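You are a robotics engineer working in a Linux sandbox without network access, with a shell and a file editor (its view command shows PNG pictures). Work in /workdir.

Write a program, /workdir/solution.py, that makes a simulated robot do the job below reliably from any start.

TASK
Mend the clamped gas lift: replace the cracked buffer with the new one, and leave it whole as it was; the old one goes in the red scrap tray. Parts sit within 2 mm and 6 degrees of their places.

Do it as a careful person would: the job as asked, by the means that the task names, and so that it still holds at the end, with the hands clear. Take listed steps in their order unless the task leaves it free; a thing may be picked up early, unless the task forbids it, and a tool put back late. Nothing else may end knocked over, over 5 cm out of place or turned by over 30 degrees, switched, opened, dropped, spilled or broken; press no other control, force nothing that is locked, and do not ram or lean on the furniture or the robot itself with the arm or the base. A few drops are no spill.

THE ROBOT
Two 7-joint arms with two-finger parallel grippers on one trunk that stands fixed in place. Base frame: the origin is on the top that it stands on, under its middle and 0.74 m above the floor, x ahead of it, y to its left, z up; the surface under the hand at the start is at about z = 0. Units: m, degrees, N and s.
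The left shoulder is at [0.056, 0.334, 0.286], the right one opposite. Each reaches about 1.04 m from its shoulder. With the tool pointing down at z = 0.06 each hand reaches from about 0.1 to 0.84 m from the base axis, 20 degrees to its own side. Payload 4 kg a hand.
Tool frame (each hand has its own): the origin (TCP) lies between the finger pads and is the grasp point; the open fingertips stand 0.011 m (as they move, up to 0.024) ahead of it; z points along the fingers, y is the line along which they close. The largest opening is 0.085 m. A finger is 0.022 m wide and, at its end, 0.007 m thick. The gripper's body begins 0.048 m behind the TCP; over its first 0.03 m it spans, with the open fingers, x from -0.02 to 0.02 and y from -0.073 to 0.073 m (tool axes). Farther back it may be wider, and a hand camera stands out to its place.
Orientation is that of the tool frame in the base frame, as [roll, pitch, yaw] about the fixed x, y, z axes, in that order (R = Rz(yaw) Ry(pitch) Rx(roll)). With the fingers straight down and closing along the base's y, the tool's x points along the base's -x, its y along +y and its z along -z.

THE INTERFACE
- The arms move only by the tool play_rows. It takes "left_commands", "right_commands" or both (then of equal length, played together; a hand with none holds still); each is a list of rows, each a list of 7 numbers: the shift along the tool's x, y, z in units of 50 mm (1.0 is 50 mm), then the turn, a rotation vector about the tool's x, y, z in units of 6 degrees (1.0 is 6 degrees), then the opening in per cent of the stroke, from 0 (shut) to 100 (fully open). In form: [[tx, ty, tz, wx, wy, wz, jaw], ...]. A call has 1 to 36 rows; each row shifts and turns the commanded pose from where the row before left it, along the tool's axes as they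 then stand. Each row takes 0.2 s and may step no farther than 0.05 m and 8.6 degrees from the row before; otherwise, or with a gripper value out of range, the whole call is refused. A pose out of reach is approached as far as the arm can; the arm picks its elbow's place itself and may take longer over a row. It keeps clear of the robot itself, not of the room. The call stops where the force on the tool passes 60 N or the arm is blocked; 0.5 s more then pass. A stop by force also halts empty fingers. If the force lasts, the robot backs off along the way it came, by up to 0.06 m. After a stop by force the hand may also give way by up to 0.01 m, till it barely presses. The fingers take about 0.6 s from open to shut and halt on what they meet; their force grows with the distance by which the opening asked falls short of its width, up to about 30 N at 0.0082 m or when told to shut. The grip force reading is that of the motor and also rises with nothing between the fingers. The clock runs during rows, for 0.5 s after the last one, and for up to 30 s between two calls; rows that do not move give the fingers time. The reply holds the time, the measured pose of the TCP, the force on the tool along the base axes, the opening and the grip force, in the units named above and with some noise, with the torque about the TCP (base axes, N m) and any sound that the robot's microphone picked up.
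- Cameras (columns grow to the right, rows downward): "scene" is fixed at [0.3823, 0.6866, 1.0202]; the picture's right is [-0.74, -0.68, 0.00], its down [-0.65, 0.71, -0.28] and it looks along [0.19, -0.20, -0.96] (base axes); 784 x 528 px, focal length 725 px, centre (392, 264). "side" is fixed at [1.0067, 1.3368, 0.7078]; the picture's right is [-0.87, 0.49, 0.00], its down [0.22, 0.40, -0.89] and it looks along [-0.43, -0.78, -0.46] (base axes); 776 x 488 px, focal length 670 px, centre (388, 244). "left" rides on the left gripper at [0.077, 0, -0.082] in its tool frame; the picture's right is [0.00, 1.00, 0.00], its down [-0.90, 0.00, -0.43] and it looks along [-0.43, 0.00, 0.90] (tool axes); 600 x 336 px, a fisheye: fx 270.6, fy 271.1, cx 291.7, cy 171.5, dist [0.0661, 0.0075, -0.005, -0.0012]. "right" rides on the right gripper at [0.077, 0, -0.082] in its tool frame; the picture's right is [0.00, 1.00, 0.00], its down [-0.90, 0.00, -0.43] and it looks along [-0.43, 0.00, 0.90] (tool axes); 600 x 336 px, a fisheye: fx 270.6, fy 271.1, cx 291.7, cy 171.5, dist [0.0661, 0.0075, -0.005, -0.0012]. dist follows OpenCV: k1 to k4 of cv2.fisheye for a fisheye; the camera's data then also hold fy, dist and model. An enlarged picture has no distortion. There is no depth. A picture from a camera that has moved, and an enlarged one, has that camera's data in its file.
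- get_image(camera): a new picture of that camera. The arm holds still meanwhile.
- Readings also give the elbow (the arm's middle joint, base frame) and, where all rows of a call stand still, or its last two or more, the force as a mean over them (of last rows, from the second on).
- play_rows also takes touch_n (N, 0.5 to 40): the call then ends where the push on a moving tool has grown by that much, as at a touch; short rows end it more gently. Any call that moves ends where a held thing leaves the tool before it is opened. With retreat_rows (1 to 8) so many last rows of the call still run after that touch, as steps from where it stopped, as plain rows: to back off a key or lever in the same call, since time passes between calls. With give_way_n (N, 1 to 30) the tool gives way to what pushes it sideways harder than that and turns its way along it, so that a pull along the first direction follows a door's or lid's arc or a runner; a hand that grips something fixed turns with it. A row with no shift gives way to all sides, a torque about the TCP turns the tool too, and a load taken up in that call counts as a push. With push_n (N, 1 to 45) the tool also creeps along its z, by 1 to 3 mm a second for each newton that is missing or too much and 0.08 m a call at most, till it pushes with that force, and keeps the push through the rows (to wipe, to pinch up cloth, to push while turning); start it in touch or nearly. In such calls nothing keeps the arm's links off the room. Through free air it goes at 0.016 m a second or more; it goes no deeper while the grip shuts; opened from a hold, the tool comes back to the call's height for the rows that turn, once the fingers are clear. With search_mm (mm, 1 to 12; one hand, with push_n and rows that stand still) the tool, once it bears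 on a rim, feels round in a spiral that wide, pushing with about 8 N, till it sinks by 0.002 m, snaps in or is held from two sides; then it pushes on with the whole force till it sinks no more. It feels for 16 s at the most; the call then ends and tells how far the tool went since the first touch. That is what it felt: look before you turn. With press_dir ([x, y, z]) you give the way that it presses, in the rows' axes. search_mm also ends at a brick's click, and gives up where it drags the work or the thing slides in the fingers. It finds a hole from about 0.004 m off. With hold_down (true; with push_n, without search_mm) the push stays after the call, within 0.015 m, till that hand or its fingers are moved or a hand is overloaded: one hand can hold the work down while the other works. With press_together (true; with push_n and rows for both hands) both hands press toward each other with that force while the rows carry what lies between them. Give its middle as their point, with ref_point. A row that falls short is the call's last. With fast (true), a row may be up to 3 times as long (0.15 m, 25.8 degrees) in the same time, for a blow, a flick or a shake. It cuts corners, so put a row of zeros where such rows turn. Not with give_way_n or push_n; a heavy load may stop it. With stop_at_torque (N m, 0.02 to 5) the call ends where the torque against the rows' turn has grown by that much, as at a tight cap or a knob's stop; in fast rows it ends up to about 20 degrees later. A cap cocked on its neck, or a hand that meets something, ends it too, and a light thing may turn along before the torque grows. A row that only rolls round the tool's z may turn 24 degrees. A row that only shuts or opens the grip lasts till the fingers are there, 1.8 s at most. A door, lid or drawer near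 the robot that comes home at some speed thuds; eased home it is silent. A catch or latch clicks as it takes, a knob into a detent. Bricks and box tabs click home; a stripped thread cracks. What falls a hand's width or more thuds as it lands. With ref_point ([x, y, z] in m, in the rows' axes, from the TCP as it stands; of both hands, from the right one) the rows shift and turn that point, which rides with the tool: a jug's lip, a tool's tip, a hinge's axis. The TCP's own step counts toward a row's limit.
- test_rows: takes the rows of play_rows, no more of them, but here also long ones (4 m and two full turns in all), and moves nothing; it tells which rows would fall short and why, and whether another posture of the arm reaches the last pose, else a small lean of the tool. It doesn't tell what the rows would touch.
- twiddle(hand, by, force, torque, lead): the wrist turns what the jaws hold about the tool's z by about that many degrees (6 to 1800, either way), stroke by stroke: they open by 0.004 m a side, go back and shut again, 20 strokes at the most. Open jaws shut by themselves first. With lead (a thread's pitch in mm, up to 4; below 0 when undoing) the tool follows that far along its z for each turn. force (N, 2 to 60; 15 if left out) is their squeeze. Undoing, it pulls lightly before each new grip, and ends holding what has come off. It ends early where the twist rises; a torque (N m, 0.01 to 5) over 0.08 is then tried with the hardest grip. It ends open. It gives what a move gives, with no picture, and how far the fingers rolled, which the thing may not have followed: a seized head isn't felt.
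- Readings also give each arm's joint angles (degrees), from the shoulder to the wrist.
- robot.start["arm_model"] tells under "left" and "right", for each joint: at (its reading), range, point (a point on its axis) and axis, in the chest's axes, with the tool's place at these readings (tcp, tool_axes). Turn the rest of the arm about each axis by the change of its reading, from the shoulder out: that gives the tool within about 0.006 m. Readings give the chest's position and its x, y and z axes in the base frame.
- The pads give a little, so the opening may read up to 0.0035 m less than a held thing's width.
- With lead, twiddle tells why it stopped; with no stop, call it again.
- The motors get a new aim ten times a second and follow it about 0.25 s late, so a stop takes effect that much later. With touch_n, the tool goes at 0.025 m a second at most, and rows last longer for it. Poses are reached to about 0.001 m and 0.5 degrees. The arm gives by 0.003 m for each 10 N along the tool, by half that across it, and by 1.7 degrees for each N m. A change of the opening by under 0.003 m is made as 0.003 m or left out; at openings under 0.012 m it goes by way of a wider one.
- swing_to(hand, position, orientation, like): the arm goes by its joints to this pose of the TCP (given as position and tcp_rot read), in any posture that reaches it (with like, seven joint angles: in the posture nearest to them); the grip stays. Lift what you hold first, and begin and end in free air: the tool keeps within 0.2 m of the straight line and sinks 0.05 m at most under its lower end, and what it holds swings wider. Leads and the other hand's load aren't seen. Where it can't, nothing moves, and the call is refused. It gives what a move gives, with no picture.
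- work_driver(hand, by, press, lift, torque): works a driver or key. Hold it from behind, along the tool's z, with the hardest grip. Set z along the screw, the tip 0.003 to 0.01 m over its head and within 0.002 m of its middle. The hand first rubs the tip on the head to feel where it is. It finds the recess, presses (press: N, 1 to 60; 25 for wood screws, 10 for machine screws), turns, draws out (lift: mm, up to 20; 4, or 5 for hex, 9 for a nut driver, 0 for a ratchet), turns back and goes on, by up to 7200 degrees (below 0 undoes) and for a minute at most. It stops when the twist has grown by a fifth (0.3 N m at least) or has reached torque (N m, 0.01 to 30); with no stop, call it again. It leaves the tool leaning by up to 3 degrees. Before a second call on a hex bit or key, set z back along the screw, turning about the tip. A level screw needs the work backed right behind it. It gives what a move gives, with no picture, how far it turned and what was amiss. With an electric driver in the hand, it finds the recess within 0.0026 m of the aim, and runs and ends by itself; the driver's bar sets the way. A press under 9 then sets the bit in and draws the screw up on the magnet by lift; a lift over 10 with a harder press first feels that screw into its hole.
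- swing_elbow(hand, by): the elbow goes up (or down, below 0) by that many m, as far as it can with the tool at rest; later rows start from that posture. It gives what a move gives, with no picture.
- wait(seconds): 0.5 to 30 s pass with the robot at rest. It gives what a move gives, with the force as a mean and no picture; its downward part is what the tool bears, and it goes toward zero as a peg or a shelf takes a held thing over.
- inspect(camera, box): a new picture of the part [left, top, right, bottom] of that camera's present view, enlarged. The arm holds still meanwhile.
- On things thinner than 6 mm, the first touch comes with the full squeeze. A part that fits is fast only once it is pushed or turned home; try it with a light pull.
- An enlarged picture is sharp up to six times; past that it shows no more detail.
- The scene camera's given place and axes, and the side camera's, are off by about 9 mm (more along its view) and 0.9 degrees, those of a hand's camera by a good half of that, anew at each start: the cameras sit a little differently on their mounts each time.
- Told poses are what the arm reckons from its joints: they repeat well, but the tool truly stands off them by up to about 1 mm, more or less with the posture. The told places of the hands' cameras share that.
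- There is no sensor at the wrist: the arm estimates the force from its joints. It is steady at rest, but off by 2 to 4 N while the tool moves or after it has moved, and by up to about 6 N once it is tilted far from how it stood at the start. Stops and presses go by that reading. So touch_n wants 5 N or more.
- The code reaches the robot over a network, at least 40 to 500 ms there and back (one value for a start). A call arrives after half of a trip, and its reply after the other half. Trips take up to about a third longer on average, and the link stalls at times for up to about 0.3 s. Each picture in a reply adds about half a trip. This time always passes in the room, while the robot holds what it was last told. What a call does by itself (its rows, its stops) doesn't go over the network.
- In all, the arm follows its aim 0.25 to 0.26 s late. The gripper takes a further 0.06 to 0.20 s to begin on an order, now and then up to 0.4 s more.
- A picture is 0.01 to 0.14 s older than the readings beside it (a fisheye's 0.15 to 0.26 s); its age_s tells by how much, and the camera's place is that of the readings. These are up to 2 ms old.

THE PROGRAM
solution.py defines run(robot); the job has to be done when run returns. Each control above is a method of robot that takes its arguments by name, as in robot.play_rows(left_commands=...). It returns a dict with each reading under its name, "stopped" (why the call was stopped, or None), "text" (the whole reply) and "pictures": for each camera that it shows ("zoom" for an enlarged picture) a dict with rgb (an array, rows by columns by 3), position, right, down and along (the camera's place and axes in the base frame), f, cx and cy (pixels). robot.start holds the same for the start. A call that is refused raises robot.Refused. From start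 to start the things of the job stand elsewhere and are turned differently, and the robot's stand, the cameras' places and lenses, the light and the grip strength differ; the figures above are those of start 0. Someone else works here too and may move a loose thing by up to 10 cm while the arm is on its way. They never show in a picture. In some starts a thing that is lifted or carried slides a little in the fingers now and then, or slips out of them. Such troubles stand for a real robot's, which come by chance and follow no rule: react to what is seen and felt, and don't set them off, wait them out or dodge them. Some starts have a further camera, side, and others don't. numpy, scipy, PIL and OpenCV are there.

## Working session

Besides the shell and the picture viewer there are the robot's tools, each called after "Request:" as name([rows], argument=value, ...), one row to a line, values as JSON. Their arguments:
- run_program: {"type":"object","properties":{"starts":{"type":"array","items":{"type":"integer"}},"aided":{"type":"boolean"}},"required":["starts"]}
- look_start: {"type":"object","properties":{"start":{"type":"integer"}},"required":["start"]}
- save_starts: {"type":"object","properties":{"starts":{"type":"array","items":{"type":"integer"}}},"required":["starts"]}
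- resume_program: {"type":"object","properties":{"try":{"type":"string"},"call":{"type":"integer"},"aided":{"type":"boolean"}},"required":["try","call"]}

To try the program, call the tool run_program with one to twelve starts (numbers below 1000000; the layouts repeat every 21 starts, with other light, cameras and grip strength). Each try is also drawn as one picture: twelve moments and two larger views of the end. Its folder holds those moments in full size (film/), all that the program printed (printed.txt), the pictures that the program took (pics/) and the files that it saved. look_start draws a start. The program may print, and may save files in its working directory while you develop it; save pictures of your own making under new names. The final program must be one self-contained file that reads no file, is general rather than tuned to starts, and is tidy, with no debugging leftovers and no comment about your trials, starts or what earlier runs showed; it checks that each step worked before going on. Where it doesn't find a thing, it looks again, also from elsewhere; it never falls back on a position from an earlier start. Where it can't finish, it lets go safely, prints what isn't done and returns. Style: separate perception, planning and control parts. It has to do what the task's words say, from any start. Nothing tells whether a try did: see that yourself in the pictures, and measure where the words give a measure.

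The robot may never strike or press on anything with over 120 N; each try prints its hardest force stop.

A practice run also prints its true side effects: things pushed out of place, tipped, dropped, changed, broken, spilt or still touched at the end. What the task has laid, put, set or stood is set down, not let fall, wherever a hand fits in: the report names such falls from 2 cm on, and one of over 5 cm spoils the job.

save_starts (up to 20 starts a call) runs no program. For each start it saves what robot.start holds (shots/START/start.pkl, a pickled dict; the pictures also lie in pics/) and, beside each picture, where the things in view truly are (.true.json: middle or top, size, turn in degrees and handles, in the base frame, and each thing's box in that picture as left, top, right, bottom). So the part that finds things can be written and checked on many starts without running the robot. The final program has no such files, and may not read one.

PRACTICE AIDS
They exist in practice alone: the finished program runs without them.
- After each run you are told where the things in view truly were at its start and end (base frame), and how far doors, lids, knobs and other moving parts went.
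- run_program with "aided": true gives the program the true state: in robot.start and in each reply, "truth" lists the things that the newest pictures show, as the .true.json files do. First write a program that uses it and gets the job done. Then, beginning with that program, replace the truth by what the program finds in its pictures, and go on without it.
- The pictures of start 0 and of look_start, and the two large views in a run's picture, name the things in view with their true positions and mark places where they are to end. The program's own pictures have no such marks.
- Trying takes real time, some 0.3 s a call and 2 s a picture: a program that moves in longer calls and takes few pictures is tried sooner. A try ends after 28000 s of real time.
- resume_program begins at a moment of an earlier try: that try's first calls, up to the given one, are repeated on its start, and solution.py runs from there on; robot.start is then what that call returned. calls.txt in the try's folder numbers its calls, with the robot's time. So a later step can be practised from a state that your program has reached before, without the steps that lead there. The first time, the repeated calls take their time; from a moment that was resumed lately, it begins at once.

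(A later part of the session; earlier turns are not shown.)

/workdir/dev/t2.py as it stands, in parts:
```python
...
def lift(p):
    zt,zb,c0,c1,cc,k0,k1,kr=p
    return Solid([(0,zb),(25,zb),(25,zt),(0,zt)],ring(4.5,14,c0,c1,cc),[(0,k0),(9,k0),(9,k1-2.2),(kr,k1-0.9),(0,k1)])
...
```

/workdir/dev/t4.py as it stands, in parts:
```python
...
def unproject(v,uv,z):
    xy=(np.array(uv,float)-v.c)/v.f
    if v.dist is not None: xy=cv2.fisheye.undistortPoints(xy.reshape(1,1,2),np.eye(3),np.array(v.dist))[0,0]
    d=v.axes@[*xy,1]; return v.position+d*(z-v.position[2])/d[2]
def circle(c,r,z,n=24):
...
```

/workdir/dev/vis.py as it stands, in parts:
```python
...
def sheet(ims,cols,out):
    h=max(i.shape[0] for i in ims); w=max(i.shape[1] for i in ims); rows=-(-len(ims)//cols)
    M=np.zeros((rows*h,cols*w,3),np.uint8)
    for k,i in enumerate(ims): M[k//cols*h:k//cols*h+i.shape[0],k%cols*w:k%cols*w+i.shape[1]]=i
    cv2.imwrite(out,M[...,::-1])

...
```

```bash
cd /workdir; grep -h -o "stopped[^;]*;\?[^;]*" runs/00[2-7]*/printed.txt | sort | uniq -c | sort -rn | head -8
cat > dev/p1_model.py <<'EOF'
"""Mend the clamped gas lift with the left arm.

The lift is taken apart from the top and each part is stood on a free place of
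the bench. The cracked buffer goes into the scrap tray, the new one onto the
rod, the other parts follow in reverse order, and the cap is pressed home.
All places are found in pictures. Lengths are in m and angles in degrees.
"""
from dataclasses import dataclass

import cv2
import numpy as np
from scipy.optimize import least_squares
from scipy.spatial.transform import Rotation

MM = 0.001
UP = np.array([0.0, 0.0, 1.0])


class Failure(Exception):
    """A step can't be finished."""


class Setback(Failure):
    """A step went wrong in a way that a new attempt may mend."""


# =============================================================================
# Model: the shapes of the hand and of the parts
# =============================================================================

SHOULDER = np.array([0.056, 0.334, 0.286])
WRIST_TO_TCP = 0.31
FULL_OPENING = 0.085
SHUT_FINGERTIP = 0.0232


def facing(yaw, lean=0.0):
    """Tool axes with the fingers down, their tips leaning towards `yaw`, the camera behind."""
    turn = Rotation.from_euler("yz", [-lean, yaw], degrees=True)
    return turn.as_matrix() @ np.diag([-1.0, 1.0, -1.0])


def fingertip(opening):
    """How far the fingertips stand ahead of the TCP at this opening."""
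    return np.sqrt(0.0575 ** 2 - (opening / 2 - 0.0055) ** 2) - 0.033


def hand_boxes(opening):
    """The hand as boxes in the tool frame: x from, x to, |y| from, |y| to, foremost z."""
    half = opening / 2
    return np.array([
        [-0.011, 0.011, half, half + 0.010, fingertip(opening)],  # fingertips
        [-0.012, 0.012, 0.0, half + 0.017, 0.002],                # pads
        [-0.020, 0.020, 0.0, half + 0.036, -0.016],               # knuckles
        [-0.020, 0.020, 0.0, 0.073, -0.045],                      # body
        [-0.080, 0.040, 0.0, 0.045, -0.050],                      # palm and cable box
        [0.040, 0.105, 0.0, 0.035, -0.060],                       # camera
    ])


def flat_distance(a, b):
    """Distance seen from above."""
    return np.linalg.norm(np.asarray(a)[..., :2] - np.asarray(b)[:2], axis=-1)


def at_height(point, z):
    return np.array([point[0], point[1], z])


def circle(centre, radius, z, count=24):
    angle = np.linspace(0, 2 * np.pi, count, endpoint=False)
    return at_height(centre, z) + radius * np.column_stack([np.cos(angle), np.sin(angle), 0 * angle])


class Solid:
    """A body of revolution about z, from anticlockwise (radius, height) outlines in mm."""

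    GRAIN = 0.1 * MM

    def __init__(self, *outlines):
        self.outlines = [np.array(outline, float) * MM for outline in outlines]
        self.radius, self.height = np.vstack(self.outlines).max(axis=0)
        section = np.zeros((int(self.height / self.GRAIN) + 5, int(self.radius / self.GRAIN) + 5), np.uint8)
        for outline in self.outlines:
            cv2.fillPoly(section, [np.round(outline / self.GRAIN + [0, 2]).astype(np.int32)], 1)
        self.section = cv2.erode(section, np.ones((3, 3), np.uint8)).astype(bool)

    def edges(self, eye, spacing):
        """Points on the creases and contours that show from `eye`, and their tangents."""
        pieces = []
        for outline in self.outlines:
            sides = np.roll(outline, -1, axis=0) - outline
            normals = sides[:, ::-1] * [1, -1] / np.linalg.norm(sides, axis=1)[:, None]
            for i, (radius, z) in enumerate(outline):
                if radius == 0:
                    continue
                points = circle((0, 0), radius, z, max(16, int(2 * np.pi * radius / spacing)))
                outward = points * [1, 1, 0] / radius
                sight = np.column_stack([outward @ eye - radius, np.full(len(points), eye[2] - z)])
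                before, after = sight @ normals[i - 1] > 0, sight @ normals[i] > 0
                crease = normals[i - 1] @ normals[i] < 0.8
                shows = before | after if crease else before != after
                pieces.append((points[shows], np.cross(UP, outward[shows])))
                if sides[i, 0] == 0 and sides[i, 1] > 4 * MM and np.hypot(*eye[:2]) > 1.2 * radius:
                    pieces += self._flanks(radius, z, z + sides[i, 1], eye, spacing)
        points, tangents = (np.vstack(column) for column in zip(*pieces))
        shows = ~self._hides(points, eye)
        return points[shows], tangents[shows]

    @staticmethod
    def _flanks(radius, bottom, top, eye, spacing):
        heights = np.arange(bottom, top, spacing)[:, None]
        spread = np.arccos(radius / np.hypot(*eye[:2]))
        angles = np.arctan2(eye[1], eye[0]) + np.array([-spread, spread])
        return [([radius * np.cos(a), radius * np.sin(a), 0] + heights * UP, np.tile(UP, (len(heights), 1)))
                for a in angles]

    def _hides(self, points, eye):
        sight = (eye - points) / np.linalg.norm(eye - points, axis=1)[:, None]
        path = points[:, None] + sight[:, None] * np.geomspace(0.3 * MM, 0.12, 60)[:, None]
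        rows = np.clip(path[..., 2] / self.GRAIN + 2.5, 0, self.section.shape[0] - 1)
        columns = np.minimum(np.hypot(path[..., 0], path[..., 1]) / self.GRAIN + 0.5, self.section.shape[1] - 1)
        return self.section[rows.astype(int), columns.astype(int)].any(axis=1)


def ring(inner, outer, bottom, top, bevel, inner_bevel):
    """Outline of a ring with bevelled edges."""
    return [(inner + inner_bevel, bottom), (outer - bevel, bottom), (outer, bottom + bevel),
            (outer, top - bevel), (outer - bevel, top), (inner + inner_bevel, top),
            (inner, top - inner_bevel), (inner, bottom + inner_bevel)]


CAP = Solid([(0, 0), (8.5, 0), (9, 0.5), (9, 12.5), (8.6, 13.3), (7.7, 13.9), (5.5, 14.8), (0, 14.8)])
WASHER = Solid(ring(4.4, 14, 0, 2.5, 0.4, 0.4))
SLEEVE = Solid([(15, 0), (24.3, 0), (25, 0.7), (25, 108.8), (9, 108.8), (9, 114.2), (8.3, 114.9),
                (5.1, 114.9), (4.4, 114.2), (4.4, 105), (15, 105)])
RACE = Solid(ring(4.35, 12.55, 0, 3.1, 0.5, 0.4))
CAGE = Solid(ring(4.4, 11.05, 1.0, 4.2, 0.5, 0.3))
BUFFER = Solid(ring(5.5, 12.05, 0, 15.3, 0.6, 0.9))

# Heights above the bench on the clamped lift.
ROD_TOP = 0.163
CAP_TOP = 0.1701
CAP_TRAVEL = 0.0015  # a cap that isn't pressed home stands this much higher

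TRAY_SIZE = (0.12, 0.09)
TRAY_RIM = 0.025
TRAY_FLOOR = 0.004
TRAY_TONE = (1.05, -0.15, -0.8)


@dataclass(eq=False)
class Part:
    """A part of the lift: what it is like, how it is held and where it is."""

    name: str
    solid: Solid
    tone: tuple                   # its colour against the bench's, see `tones`
    seat: float                   # height of its underside on the lift
    pinch: float                  # height of the fingertips over its underside
    ledges: tuple = (ROD_TOP,)    # heights at which its underside can catch on the way down
    lean: float = 0.0             # lean of the hand that takes it
    squeeze: float = 0.0          # opening asked for when it is gripped
    on_rod: bool = True
    place: np.ndarray = None      # where it last stood when off the rod

    @property
    def width(self):
        return 2 * self.solid.radius

    @property
    def opening(self):
        """Opening with which the fingers come down round it."""
        return self.width + (0.020 if self.solid is SLEEVE else 0.010)


def lift_parts():
    """The parts of the lift from the top down, and then the new buffer."""
    return [
        Part("cap", CAP, (1.25, -0.2, -0.95), 0.1553, 0.004),
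        Part("copper washer", WASHER, (0.7, -0.75, -0.5), 0.1517, -0.0015),
        Part("sleeve", SLEEVE, (0.17, -0.2, -1.25), 0.0367, 0.083, (ROD_TOP, 0.142, 0.115, 0.058), lean=18.0),
        Part("upper race", RACE, (0.2, -0.28, 0.0), 0.1389, -0.0015),
        Part("ball cage", CAGE, (0.38, -1.0, -0.3), 0.1338, 0.0013),
        Part("lower race", RACE, (0.2, -0.28, 0.0), 0.1307, -0.0015),
        Part("cracked buffer", BUFFER, (0.38, -0.33, -0.75), 0.115, 0.004),
        Part("new buffer", BUFFER, (0.32, -1.4, 0.0), 0.115, 0.004, (ROD_TOP, 0.1307),
             squeeze=0.021, on_rod=False),
    ]


def outer_shape(parts):
    """The given parts as one solid, each on its seat."""
    return Solid(*[(outline + [0, part.seat]) / MM for part in parts for outline in part.solid.outlines])


@dataclass
class Grasp:
    """How a part lies in the fingers."""

    origin: np.ndarray  # the middle of its underside, in the tool frame
    lean: float         # lean of the hand at which it stands upright

    def tcp_for(self, place, yaw):
        """Where the TCP is when the part stands upright at `place`."""
        return place - facing(yaw, self.lean) @ self.origin


def planned_grasp(part, pinch, lean):
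    """The grasp on a part's axis with the lowest corner of the fingertips `pinch` over its underside."""
    axes = facing(0, lean)
    sine, cosine = np.sin(np.radians(lean)), np.cos(np.radians(lean))
    corner = np.array([0.011, 0.0, fingertip(part.width)])
    ahead = min(0.011 * cosine, max(0.003, 0.011 - 0.03 * sine))
    return Grasp(corner + axes.T @ [ahead, 0.0, -pinch], lean)


EOF
cat > dev/p2_perception.py <<'EOF'
# =============================================================================
# Perception: cameras, edge fitting, colour search and the map of the bench
# =============================================================================

GOOD_FIT = 0.36
GOOD_MATCH = 0.25


def tones(rgb):
    """Colour as log(red / green), log(blue / green) and log(green), so that light only adds to it."""
    logs = np.log(rgb.astype(np.float32) + 8)
    return np.stack([logs[..., 0] - logs[..., 1], logs[..., 2] - logs[..., 1], logs[..., 1]], axis=-1)


def likeness(seen, tone):
    """From 1 to 0: how near the tones `seen` are to `tone`, both taken against the bench's."""
    spread = max(0.12, 0.33 * np.hypot(tone[0], tone[1]))
    return np.exp(-0.5 * (((seen - tone) / [spread, spread, 0.55]) ** 2).sum(axis=-1))


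def sample(image, pixels):
    """The image at these (column, row) positions; zero outside it."""
    grid = np.asarray(pixels, np.float32).reshape(-1, pixels.shape[-2], 2)
    return cv2.remap(image, grid, None, cv2.INTER_LINEAR).reshape(*pixels.shape[:-1], -1)


def picture_axes(picture):
    return np.column_stack([picture["right"], picture["down"], picture["along"]])


class View:
    """A picture with the pose of its camera."""

    def __init__(self, picture, position=None, axes=None):
        self.rgb = np.ascontiguousarray(picture["rgb"])
        self.position = np.array(picture["position"], float) if position is None else position
        self.axes = picture_axes(picture) if axes is None else axes
        self.focal = np.array([picture["f"], picture.get("fy", picture["f"])], float)
        self.centre = np.array([picture["cx"], picture["cy"]], float)
        self.fisheye = np.array(picture["dist"], float) if picture.get("model") == "fisheye" else None
        self.size = np.array(self.rgb.shape[1::-1])
        self._edges = {}

    def project(self, points):
        local = (np.asarray(points) - self.position) @ self.axes
        if self.fisheye is None:
            return local[..., :2] / np.maximum(local[..., 2:], 1e-4) * self.focal + self.centre
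        radius = np.maximum(np.linalg.norm(local[..., :2], axis=-1, keepdims=True), 1e-9)
        angle = np.arctan2(radius, local[..., 2:])
        bent = angle * np.polyval([*self.fisheye[::-1], 1], np.minimum(angle, 1.4) ** 2)
        return local[..., :2] * bent / radius * self.focal + self.centre

    def point_at(self, pixel, z):
        """The point at height z that shows at this pixel."""
        ray = (pixel - self.centre) / self.focal
        if self.fisheye is not None:
            ray = cv2.fisheye.undistortPoints(ray.reshape(1, 1, 2), np.eye(3), self.fisheye)[0, 0]
        ray = self.axes @ [*ray, 1]
        return self.position + ray * (z - self.position[2]) / ray[2]

    def contains(self, pixels):
        return ((pixels > 2) & (pixels < self.size - 3)).all(axis=-1)

    def pixels_per_m(self, point):
        return self.focal[0] / np.linalg.norm(point - self.position)

    def tones_at(self, points):
        return tones(sample(cv2.GaussianBlur(self.rgb, (0, 0), 0.7), self.project(points)))

    def edge_field(self, blur):
        """Per pixel, the edge's strength (0 to 1) times the cosine and sine of twice its normal's angle."""
        blur = round(blur, 1)
        if blur not in self._edges:
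            logs = cv2.GaussianBlur(np.log(self.rgb.astype(np.float32) + 20), (0, 0), blur)
            dx = cv2.Sobel(logs, -1, 1, 0, scale=0.31 * blur)
            dy = cv2.Sobel(logs, -1, 0, 1, scale=0.31 * blur)
            xx, yy, xy = (np.einsum("ijk,ijk->ij", a, b) for a, b in ((dx, dx), (dy, dy), (dx, dy)))
            contrast = np.sqrt(xx + yy) + 1e-6
            self._edges[blur] = np.dstack([xx - yy, 2 * xy]) / (contrast * (contrast + 0.15))[..., None]
        return self._edges[blur]


@dataclass
class Shot:
    """A picture of the hand's camera and where the TCP was meanwhile."""

    picture: dict
    tcp: np.ndarray


class Mount:
    """Where the camera sits on the hand."""

    OFFSET = np.array([0.077, 0.0, -0.0815])
    AXES = np.array([[0, 1, 0], [-0.9028, 0, -0.4301], [-0.4301, 0, 0.9028]]).T

    def __init__(self, shift=np.zeros(3), twist=np.zeros(3)):
        self.offset = self.OFFSET + shift
        self.axes = self.AXES @ Rotation.from_rotvec(twist).as_matrix()

    def tool_axes(self, shot):
        return picture_axes(shot.picture) @ self.AXES.T

    def view(self, shot, tool=None):
        tool = self.tool_axes(shot) if tool is None else tool
        return View(shot.picture, shot.tcp + tool @ self.offset, tool @ self.axes)

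    def clear_sight(self, shot, points, margin):
        """Which points show ahead of the fingers and of a load that stands `margin` out from their middle."""
        sight = (points - shot.tcp) @ self.tool_axes(shot) - self.offset
        return sight[..., 0] * (0.028 - self.offset[2]) > (margin - self.offset[0]) * sight[..., 2]


def expected_edges(view, solid, origin, axes, spacing):
    """A solid's edge points that show in the view, from its origin, and their directions as in `edge_field`."""
    points, tangents = solid.edges(axes.T @ (view.position - origin), spacing)
    points, tangents = points @ axes.T, tangents @ axes.T
    pixels = view.project(origin + points)
    along = view.project(origin + points + 0.1 * MM * tangents) - pixels
    angle = 2 * np.arctan2(along[:, 1], along[:, 0])
    inside = view.contains(pixels)
    return points[inside], -np.column_stack([np.cos(angle), np.sin(angle)])[inside]


def fit_solid(view, solid, guess, reach, depth=0.0, axes=np.eye(3)):
    """Lay a solid's edges on those of the picture, within `reach` sideways and `depth` in height.

    Returns the solid's origin and the fit's score, from 0 to 1.
    """
    origin, score = np.array(guess, float), 0.0
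    top = axes @ UP * solid.height
    step = max(reach / 14, 0.3 * MM)
    across, deep = int(np.ceil(reach / step)), int(np.ceil(depth / step / 4))
    for _ in range(25):
        points, directions = expected_edges(view, solid, origin, axes, max(MM, 2 * step))
        if len(points) < 20:
            return origin, 0.0
        sight = origin + top - view.position
        steps = np.mgrid[-across:across + 1, -across:across + 1, -deep:deep + 1].reshape(3, -1).T
        trials = origin + step * (steps * [1, 1, 0] + 4 * steps[:, 2:] * sight / sight[2])
        field = view.edge_field(max(1.0, 0.6 * step * view.pixels_per_m(origin + top)))
        found = sample(field, view.project(trials[:, None] + points))
        scores = np.maximum((found * directions).sum(axis=-1), 0).mean(axis=-1)
        best = scores.argmax()
        origin, score = trials[best], float(scores[best])
        if across > 2 or np.abs(steps[best]).max() < 2:
            if step < 0.06 * MM:
                break
            step *= 0.55
        across, deep = 2, 2 * min(deep, 1)
    return origin, score


def fit_grasp(mount, shot, part, grasp):
    """How the part lies in the fingers, found from how it lay before. Returns that and the fit's score."""
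    tool = facing(0, grasp.lean)
    view = mount.view(Shot(shot.picture, np.zeros(3)), tool)
    pivot = UP * max(part.pinch, 0)

    def fit(tilt, middle, reach):
        axes = Rotation.from_euler("y", tilt, degrees=True).as_matrix()
        origin, score = fit_solid(view, part.solid, middle - axes @ pivot, reach, reach, axes)
        return score, tilt, origin + axes @ pivot, origin

    def score_of(trial):
        return trial[0]

    middle = tool @ grasp.origin + pivot
    best = fit(0.0, middle, 2 * MM)
    if best[0] < 1.25 * GOOD_FIT:
        best = max([best] + [fit(tilt, middle, 8 * MM) for tilt in np.arange(-24.0, 25, 4)], key=score_of)
    for step in (3.0, 3.0, 1.5, 0.7, 0.3):
        best = max([best] + [fit(best[1] + turn, best[2], 0.9 * MM) for turn in (-step, step)], key=score_of)
    score, tilt, _, origin = best
    return Grasp(tool.T @ origin, grasp.lean + tilt), score


def calibrate(shots, solid, origin):
    """The camera's mount and the solid's place from shots all round it; its height is taken as given.

    Returns those and the largest misfit of a shot.
    """
    unknown = np.r_[np.zeros(6), origin[:2]]
    mark = UP * (solid.height - 0.02)

    def seen_from(shot, values):
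        view = Mount(values[:3], values[3:6]).view(shot)
        return view.axes.T @ (at_height(values[6:], origin[2]) + mark - view.position)

    def misfits(values, sights):
        errors = np.array([seen_from(shot, values) for shot in shots]) - sights
        rays = sights / np.linalg.norm(sights, axis=1)[:, None]
        return errors - 0.8 * rays * (errors * rays).sum(axis=1)[:, None]

    def residuals(values, sights):
        return np.r_[misfits(values, sights).ravel() / (0.2 * MM), values[:3] / (5 * MM), values[3:6] / 0.008]

    for reach in (18 * MM, 3 * MM, 1 * MM):
        views = [Mount(unknown[:3], unknown[3:6]).view(shot) for shot in shots]
        fits = [fit_solid(view, solid, at_height(unknown[6:], origin[2]), reach, reach)[0] for view in views]
        sights = np.array([view.axes.T @ (fit + mark - view.position) for view, fit in zip(views, fits)])
        unknown = least_squares(residuals, unknown, args=(sights,), x_scale=MM, loss="soft_l1", f_scale=2).x
    worst = np.linalg.norm(misfits(unknown, sights), axis=1).max()
    return Mount(unknown[:3], unknown[3:6]), at_height(unknown[6:], origin[2]), worst


def spot_lift(view):
    """Rough places of what looks like a red cap on a black sleeve, the likeliest first."""
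    picture = tones(cv2.GaussianBlur(view.rgb, (0, 0), 0.7))
    usual = np.median(picture.reshape(-1, 3), axis=0)
    red = (picture[..., 0] - usual[0] > 0.55).astype(np.uint8)
    count, _, stats, centres = cv2.connectedComponentsWithStats(red)
    found = []
    for i in range(1, count):
        top = view.point_at(centres[i], CAP_TOP - 0.012)
        size = np.sqrt(stats[i, cv2.CC_STAT_AREA] * 4 / np.pi) / view.pixels_per_m(top)
        if top[2] > view.position[2] or not 0.016 < size < 0.040 or flat_distance(top, SHOULDER) > 0.85:
            continue
        sleeve = np.vstack([circle(top, 0.020, 0.145)] + [circle(top, 0.01, z, 6) for z in (0.05, 0.07, 0.09)])
        dark = np.mean(view.tones_at(sleeve)[:, 2] < usual[2] - 0.3)
        around = view.tones_at(circle(top, 0.08, 0.0, 48))
        blue = np.mean(around[:, 1] - around[:, 0] > around[:, 1].min() - around[:, 0].max() + 0.1)
        if dark > 0.7:
            found.append((dark + blue, at_height(top, 0.0)))
    return [place for _, place in sorted(found, key=lambda item: -item[0])]


class Bench:
    """A map of the bench round the lift: which cells are bare, as far as the pictures showed."""

    CELL = 0.002
    LOW = 0.035   # what isn't bare is taken to be this high
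    SLOPE = 1.5   # wide areas that aren't bench may rise this steeply, as the leaflet does

    def __init__(self, lift):
        offsets = np.mgrid[-250:150, -250:150].transpose(1, 2, 0) * self.CELL
        self.cells = np.dstack([offsets + lift[:2], np.full(offsets.shape[:2], lift[2])])
        self.bare = np.zeros(offsets.shape[:2], bool)
        self.z = lift[2]
        self.tone = None

    def shadow(self, eye, place, radius, height):
        """The cells that an upright cylinder covers or hides from `eye`."""
        hidden = np.zeros_like(self.bare)
        for z in np.linspace(0, height, 2 + int(height / 0.02)):
            scale = (eye[2] - self.z) / (eye[2] - self.z - z)
            hidden |= flat_distance(self.cells, eye[:2] + (place[:2] - eye[:2]) * scale) < radius * scale
        return hidden

    def learn_tone(self, view, seen):
        """Take the bench's colour from the blue that fills much of a view."""
        colours = view.tones_at(self.cells)[seen]
        blueness = colours[:, 1] - colours[:, 0]
        self.tone = np.median(colours[blueness > np.percentile(blueness, 85) - 0.06], axis=0)

    def update(self, view, seen):
        """Enter a view. A steep look overrules what was known; a slanting one can only show cells bare."""
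        colours = view.tones_at(self.cells) - self.tone
        bare = (np.hypot(colours[..., 0], colours[..., 1]) < 0.13) & (np.abs(colours[..., 2]) < 0.7)
        bare = cv2.medianBlur(bare.astype(np.uint8), 3).astype(bool)
        steep = flat_distance(self.cells, view.position) < 0.62 * (view.position[2] - self.z)
        self.bare[seen & steep] = False
        self.bare |= bare & seen

    def mark(self, place, radius, bare):
        self.bare[flat_distance(self.cells, place) < radius] = bare

    def distance_from(self, cells):
        return cv2.distanceTransform((~cells).astype(np.uint8), cv2.DIST_L2, 5) * self.CELL

    def beyond(self):
        """The wide areas that aren't bench: the floor, the leaflet and what wasn't seen."""
        return self.distance_from(self.distance_from(self.bare) > 0.07) < 0.07

    def heights(self):
        return np.where(self.bare, 0.0, np.maximum(self.LOW, self.SLOPE * self.distance_from(~self.beyond())))

    def match(self, view, seen, tone, z, inside, around):
        """For each cell, by how much more the shape `inside` has the tone at height z than its border `around`."""
        alike = likeness(view.tones_at(self.cells + z * UP) - self.tone, tone).astype(np.float32) * seen
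        means, shares = [], []
        for kernel in (inside, around):
            kernel = (kernel / kernel.sum()).astype(np.float32)
            shares.append(cv2.filter2D(seen.astype(np.float32), -1, kernel, borderType=cv2.BORDER_CONSTANT))
            means.append(cv2.filter2D(alike, -1, kernel, borderType=cv2.BORDER_CONSTANT) / (shares[-1] + 1e-3))
        return (means[0] - means[1]) * np.minimum(1, np.minimum(*shares) / 0.5)

    def find_part(self, view, seen, part):
        """Rough places of round patches with the part's colour and size, with their scores."""
        radius, z = part.solid.radius, 0.8 * part.solid.height
        distance = np.hypot(*np.mgrid[-22:23, -22:23]) * self.CELL
        inside = (distance < radius - MM) & (distance > 0.35 * radius)
        around = (distance > radius + 3 * MM) & (distance < radius + 9 * MM)
        scores = self.match(view, seen, part.tone, z, inside, around)
        scores[self.distance_from(~self.beyond()) > 0.005] = 0
        peaks = (scores == cv2.dilate(scores, np.ones((9, 9), np.uint8))) & (scores > GOOD_MATCH)
        return list(zip(self.cells[peaks], scores[peaks]))

    def find_tray(self, view, seen):
        """The tray's middle and the score of that find."""
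        rows, columns = np.mgrid[-48:49, -48:49] * self.CELL
        best = np.zeros(self.bare.shape)
        for turn in np.radians(np.arange(0, 180, 12)):
            along = np.abs(rows * np.cos(turn) + columns * np.sin(turn)) - TRAY_SIZE[0] / 2
            across = np.abs(columns * np.cos(turn) - rows * np.sin(turn)) - TRAY_SIZE[1] / 2
            out = np.maximum(along, across)
            scores = self.match(view, seen, TRAY_TONE, 0.8 * TRAY_RIM, (out < 0) & (out > -0.02),
                                (out > 0.002) & (out < 0.014))
            best = np.maximum(best, scores)
        cell = np.unravel_index(best.argmax(), best.shape)
        return self.cells[cell].copy(), best[cell]


EOF
cat > dev/t5.py <<'EOF'
import sys,pickle,time
exec(open('dev/p1_model.py').read()); exec(open('dev/p2_perception.py').read())
sys.path.insert(0,'dev'); from vis import sheet
np.set_printoptions(suppress=True,linewidth=200,precision=2)
def draw(view,solid,origin,R=np.eye(3),scale=1,col=(0,255,0)):
    im=cv2.resize(view.rgb,None,fx=scale,fy=scale,interpolation=cv2.INTER_CUBIC)
    P,N=expected_edges(view,solid,origin,R,1*MM)
    for u,v in (view.project(origin+P)+0.5)*scale-0.5: cv2.circle(im,(int(round(u*8)),int(round(v*8))),6,col,-1,cv2.LINE_AA,3)
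    return im
if __name__=='__main__':
    parts=lift_parts(); PN=dict(zip(['cap','cu','sleeve','r1','cage','r2','old','new'],parts))
    d=pickle.load(open('runs/007_start0/data.pkl','rb'))[:7]
    t=time.time(); mount,L,w=calibrate([Shot(x['pic'],x['p']) for x in d],outer_shape(parts[:3]),np.array([0.712,0.503,0])); print(mount.offset*1000,L*1000,w*1000,time.time()-t)
    D=[('8',x) for x in pickle.load(open('tmp/d008.pkl','rb'))]+[('9',x) for x in pickle.load(open('tmp/d009.pkl','rb'))]
    ims=[]
    for a,x in D:
        n,_,k=x['tag'].partition('_'); shot=Shot(x['pic'],x['p']); v=mount.view(shot); t=time.time()
        if n not in PN: continue
        p=PN[n]
        if k in('held','lean'):
            lean={'sleeve':15}.get(n,30 if k=='lean' else 0)
            g=planned_grasp(p,p.pinch if a=='8' else max(p.pinch,0),lean)
            if k=='lean': g=planned_grasp(p,0.0007,30)
            h,s=fit_grasp(mount,shot,p,g); print(a,x['tag'],g.origin*1000,h.origin*1000,round(h.lean,1),round(s,2),round(time.time()-t,1))
            if n in('cap','sleeve'): ims.append(draw(v,p.solid,shot.tcp+mount.tool_axes(shot)@h.origin,mount.tool_axes(shot)@facing(0,h.lean).T))
        if k=='table':
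            o,s=fit_solid(v,p.solid,at_height(x['p'],0.004*(n=='old')),8*MM); top=circle(o,0.7*p.solid.radius,o[2]+p.solid.height-(0.006 if n=='sleeve' else 0))
            print(a,x['tag'],(o-x['p'])*1000,round(s,2),np.median(v.tones_at(top),0)-tones(np.array([110,135,160])),'others',[round(fit_solid(v,q.solid,at_height(x['p'],0),8*MM)[1],2) for q in parts[:5]+parts[6:7]])
            if n in('cap','sleeve'): ims.append(draw(v,p.solid,o))
        if k=='rod':
            r=[fit_solid(v,q.solid,L+UP*(q.seat+(0.0015 if q.name=='cap' else 0)),0.6*MM) for q in parts[:7]]
            print(a,x['tag'],*['%.2f(%.1f)'%(s,flat_distance(o,L)*1000) for o,s in r])
    sheet(ims,3,'tmp/a.png')
    for k in list(range(20))+list(range(21,41)):
        s=pickle.load(open(f'shots/{k}/start.pkl','rb')); T=np.array([0.673,0.473]) if k%21 in(4,16) else np.array([0.708,0.508])
        print(k,[[int(flat_distance(c,T)*1000) for c in spot_lift(View(s['pictures'][cam]))] for cam in ('scene','left')],end='; ')
EOF
python3 dev/t5.py
```

```text
      2 stopped in row 9 (left hand): the force on the tool changed by as much as was asked; the commanded pose now li
      1 stopped', 'text', 'clock', 'left_position', 'left_tcp_rot', 'left_force', 'left_ft_torque', 'left_gripper_width', 'left_grasp_force', 'left_joint angles', 'left_elbow', 'right_position', 'right_tcp_rot', 'right_force', 'right_ft_torque', 'right_gripper_width', 'right_grasp_force', 'right_joint angles', 'right_elbow', "left joints allow a turn about the tool's z of", 'chest position', 'chest axes', 'truth', 'pictures'])
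      1 stopped in row 8 (left hand): the force on the tool changed by as much as was asked; the commanded pose now li
      1 stopped in row 7 (left hand): the force on the tool changed by as much as was asked; the commanded pose now lies on the row's line, as far along as the tool got pics [] ["stopped in row 7 (left hand): the force on the tool changed by as much as was asked
      1 stopped in row 5 (left hand): the force on the tool changed by as much as was asked; the commanded pose now li
      1 stopped in row 3 (left hand): the held thing left the tool; the commanded pose is now the measured one
      1 stopped in row 3 (left hand): the force on the tool changed by as much as was asked; the commanded pose now li
      1 stopped in row 11 (left hand): the arm was blocked; the commanded pose is now the measured one
[ 73.56  -1.89 -72.05] [707.69 508.34   0.  ] 0.1976057607276036 4.2681920528411865
8 cap_lean [ 8.75  0.   26.5 ] [ 8.26 -0.06 28.17] 29.3 0.65 0.2
8 cap_table [ -6.86   2.42 -60.2 ] 0.02 [-0.01 -0.04 -0.03] others [0.02, 0.02, 0.17, 0.02, 0.02, 0.04]
8 cu_rod 0.12(1.7) 0.64(0.0) 0.41(0.3) 0.11(0.7) 0.19(4.1) 0.12(1.1) 0.08(0.2)
8 cu_held [ 0.    0.   22.37] [-0.01 -0.06 23.23] -0.3 0.7 0.2
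8 cu_table [  0.13  -0.14 -50.7 ] 0.64 [ 0.67 -0.74 -0.64] others [0.26, 0.64, 0.15, 0.26, 0.18, 0.2]
8 sleeve_rod 0.25(2.6) 0.11(0.7) 0.52(0.3) 0.14(4.3) 0.16(3.2) 0.07(1.1) 0.08(0.4)
8 sleeve_held [ 29.36   0.   102.1 ] [ 23.31  -0.11 102.42] 15.3 0.61 5.6
8 sleeve_table [   0.57   -0.45 -161.7 ] 0.51 [ 0.16 -0.27 -1.21] others [0.1, 0.09, 0.51, 0.08, 0.08, 0.08]
8 r1_rod 0.04(0.9) 0.20(6.2) 0.06(0.7) 0.48(0.3) 0.19(0.2) 0.31(0.3) 0.27(0.6)
8 r1_held [ 0.    0.   22.57] [-0.68 -0.05 23.94] 0.0 0.59 0.2
8 r1_table [  0.31  -0.31 -50.7 ] 0.62 [ 0.16 -0.28 -0.09] others [0.25, 0.31, 0.12, 0.62, 0.2, 0.24]
8 cage_rod 0.06(0.3) 0.09(0.6) 0.08(1.2) 0.28(2.4) 0.53(0.2) 0.46(0.2) 0.33(0.1)
8 cage_held [ 0.    0.   25.53] [-1.3  -0.06 27.09] -0.7 0.74 0.2
8 cage_table [  1.44  -0.12 -50.4 ] 0.68 [ 0.16 -0.28 -0.37] others [0.28, 0.22, 0.06, 0.37, 0.68, 0.2]
8 r2_rod 0.02(0.4) 0.06(1.1) 0.06(1.6) 0.29(3.4) 0.22(3.2) 0.47(0.1) 0.25(0.0)
8 r2_held [ 0.    0.   22.57] [-0.45 -0.05 23.93] 0.0 0.59 0.2
8 r2_table [  1.2    0.35 -50.7 ] 0.63 [ 0.16 -0.28 -0.04] others [0.25, 0.33, 0.12, 0.63, 0.22, 0.24]
8 old_rod 0.02(0.1) 0.08(1.2) 0.07(1.7) 0.11(1.0) 0.34(3.4) 0.23(0.4) 0.49(0.1)
8 old_held [ 0.    0.   28.13] [-1.01 -0.1  27.79] -0.7 0.59 0.2
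8 old_table [  1.24   0.43 -45.9 ] 0.53 [ 0.33 -0.33 -0.84] others [0.2, 0.18, 0.12, 0.19, 0.15, 0.26]
9 new_table [ -0.49   0.12 -56.1 ] 0.63 [ 0.32 -1.45  0.  ] others [0.29, 0.3, 0.24, 0.23, 0.19, 0.63]
9 new_held [ 0.    0.   28.13] [-18.37   0.34  43.75] -16.7 0.45 2.4
9 new_rod 0.03(0.8) 0.08(1.1) 0.06(0.6) 0.12(0.6) 0.19(2.1) 0.26(1.7) 0.56(0.5)
9 r2_table [  0.13  -0.24 -55.9 ] 0.62 [ 0.17 -0.28 -0.14] others [0.26, 0.35, 0.27, 0.62, 0.23, 0.25]
9 r2_held [ 0.    0.   24.07] [-0.01 -0.09 24.24] 0.0 0.58 0.2
9 r2_rod 0.04(1.9) 0.05(0.3) 0.06(1.1) 0.30(3.8) 0.23(3.8) 0.48(0.5) 0.28(0.3)
9 cage_table [  0.17   0.3  -54.8 ] 0.68 [ 0.17 -0.27 -0.34] others [0.3, 0.23, 0.2, 0.4, 0.68, 0.22]
9 cage_held [ 0.    0.   25.53] [-0.29 -0.06 24.83] -0.7 0.73 0.2
9 cage_rod 0.08(1.5) 0.08(0.9) 0.08(1.8) 0.30(2.3) 0.53(0.2) 0.49(0.3) 0.36(0.6)
9 r1_table [ -0.39   0.13 -54.7 ] 0.61 [ 0.16 -0.28 -0.13] others [0.26, 0.33, 0.34, 0.61, 0.23, 0.25]
9 r1_held [ 0.    0.   24.07] [ 0.52 -0.09 23.95] 0.0 0.58 0.2
9 r1_rod 0.03(1.2) 0.16(4.4) 0.07(1.5) 0.48(0.2) 0.21(1.4) 0.32(0.5) 0.30(0.5)
9 sleeve_held [ 29.36   0.   102.1 ] [ 23.08  -0.09 102.36] 15.4 0.62 5.2
9 sleeve_rod 0.24(2.0) 0.13(1.0) 0.49(0.8) 0.09(0.9) 0.16(3.1) 0.10(6.3) 0.06(0.9)
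9 cu_table [  0.39   0.17 -55.1 ] 0.65 [ 0.68 -0.73 -0.67] others [0.29, 0.65, 0.2, 0.27, 0.19, 0.2]
9 cu_held [ 0.    0.   23.87] [ 0.12 -0.09 23.87] 0.0 0.69 0.2
9 cu_rod 0.12(1.4) 0.65(0.5) 0.38(0.8) 0.12(0.9) 0.19(4.1) 0.14(0.8) 0.10(0.4)
9 cap_table [  0.57  -0.05 -55.5 ] 0.68 [ 1.04 -0.29 -0.97] others [0.68, 0.16, 0.32, 0.2, 0.23, 0.17]
9 cap_held [ 0.    0.   28.39] [-0.33 -0.03 29.23] 6.0 0.69 0.1
9 cap_rod 0.63(0.1) 0.44(0.2) 0.36(0.5) 0.24(3.5) 0.14(2.4) 0.13(1.9) 0.09(0.9)
0 [[4], [5]]; 1 [[7], [15]]; 2 [[11], [9]]; 3 [[1], [8]]; 4 [[26], [6]]; 5 [[6], [11]]; 6 [[12], [8]]; 7 [[20], [6]]; 8 [[27], [3]]; 9 [[19], [8]]; 10 [[19], [7]]; 11 [[5], [8]]; 12 [[36], [10]]; 13 [[21], [10]]; 14 [[4], [20]]; 15 [[11], [5]]; 16 [[12], [6]]; 17 [[8], [9]]; 18 [[16], [5]]; 19 [[7], [3]]; 21 [[15], [13]]; 22 [[11], [13]]; 23 [[19], [16]]; 24 [[8], [6]]; 25 [[7], [4]]; 26 [[10], [4]]; 27 [[20], [5]]; 28 [[27], [9]]; 29 [[16], [6]]; 30 [[4], [17]]; 31 [[8], [2]]; 32 [[11], [8]]; 33 [[4], [8]]; 34 [[20], [5]]; 35 [[29], [14]]; 36 [[11], [2]]; 37 [[11], [0]]; 38 [[10], [7]]; 39 [[8], [13]]; 40 [[19], [8]]; 
```

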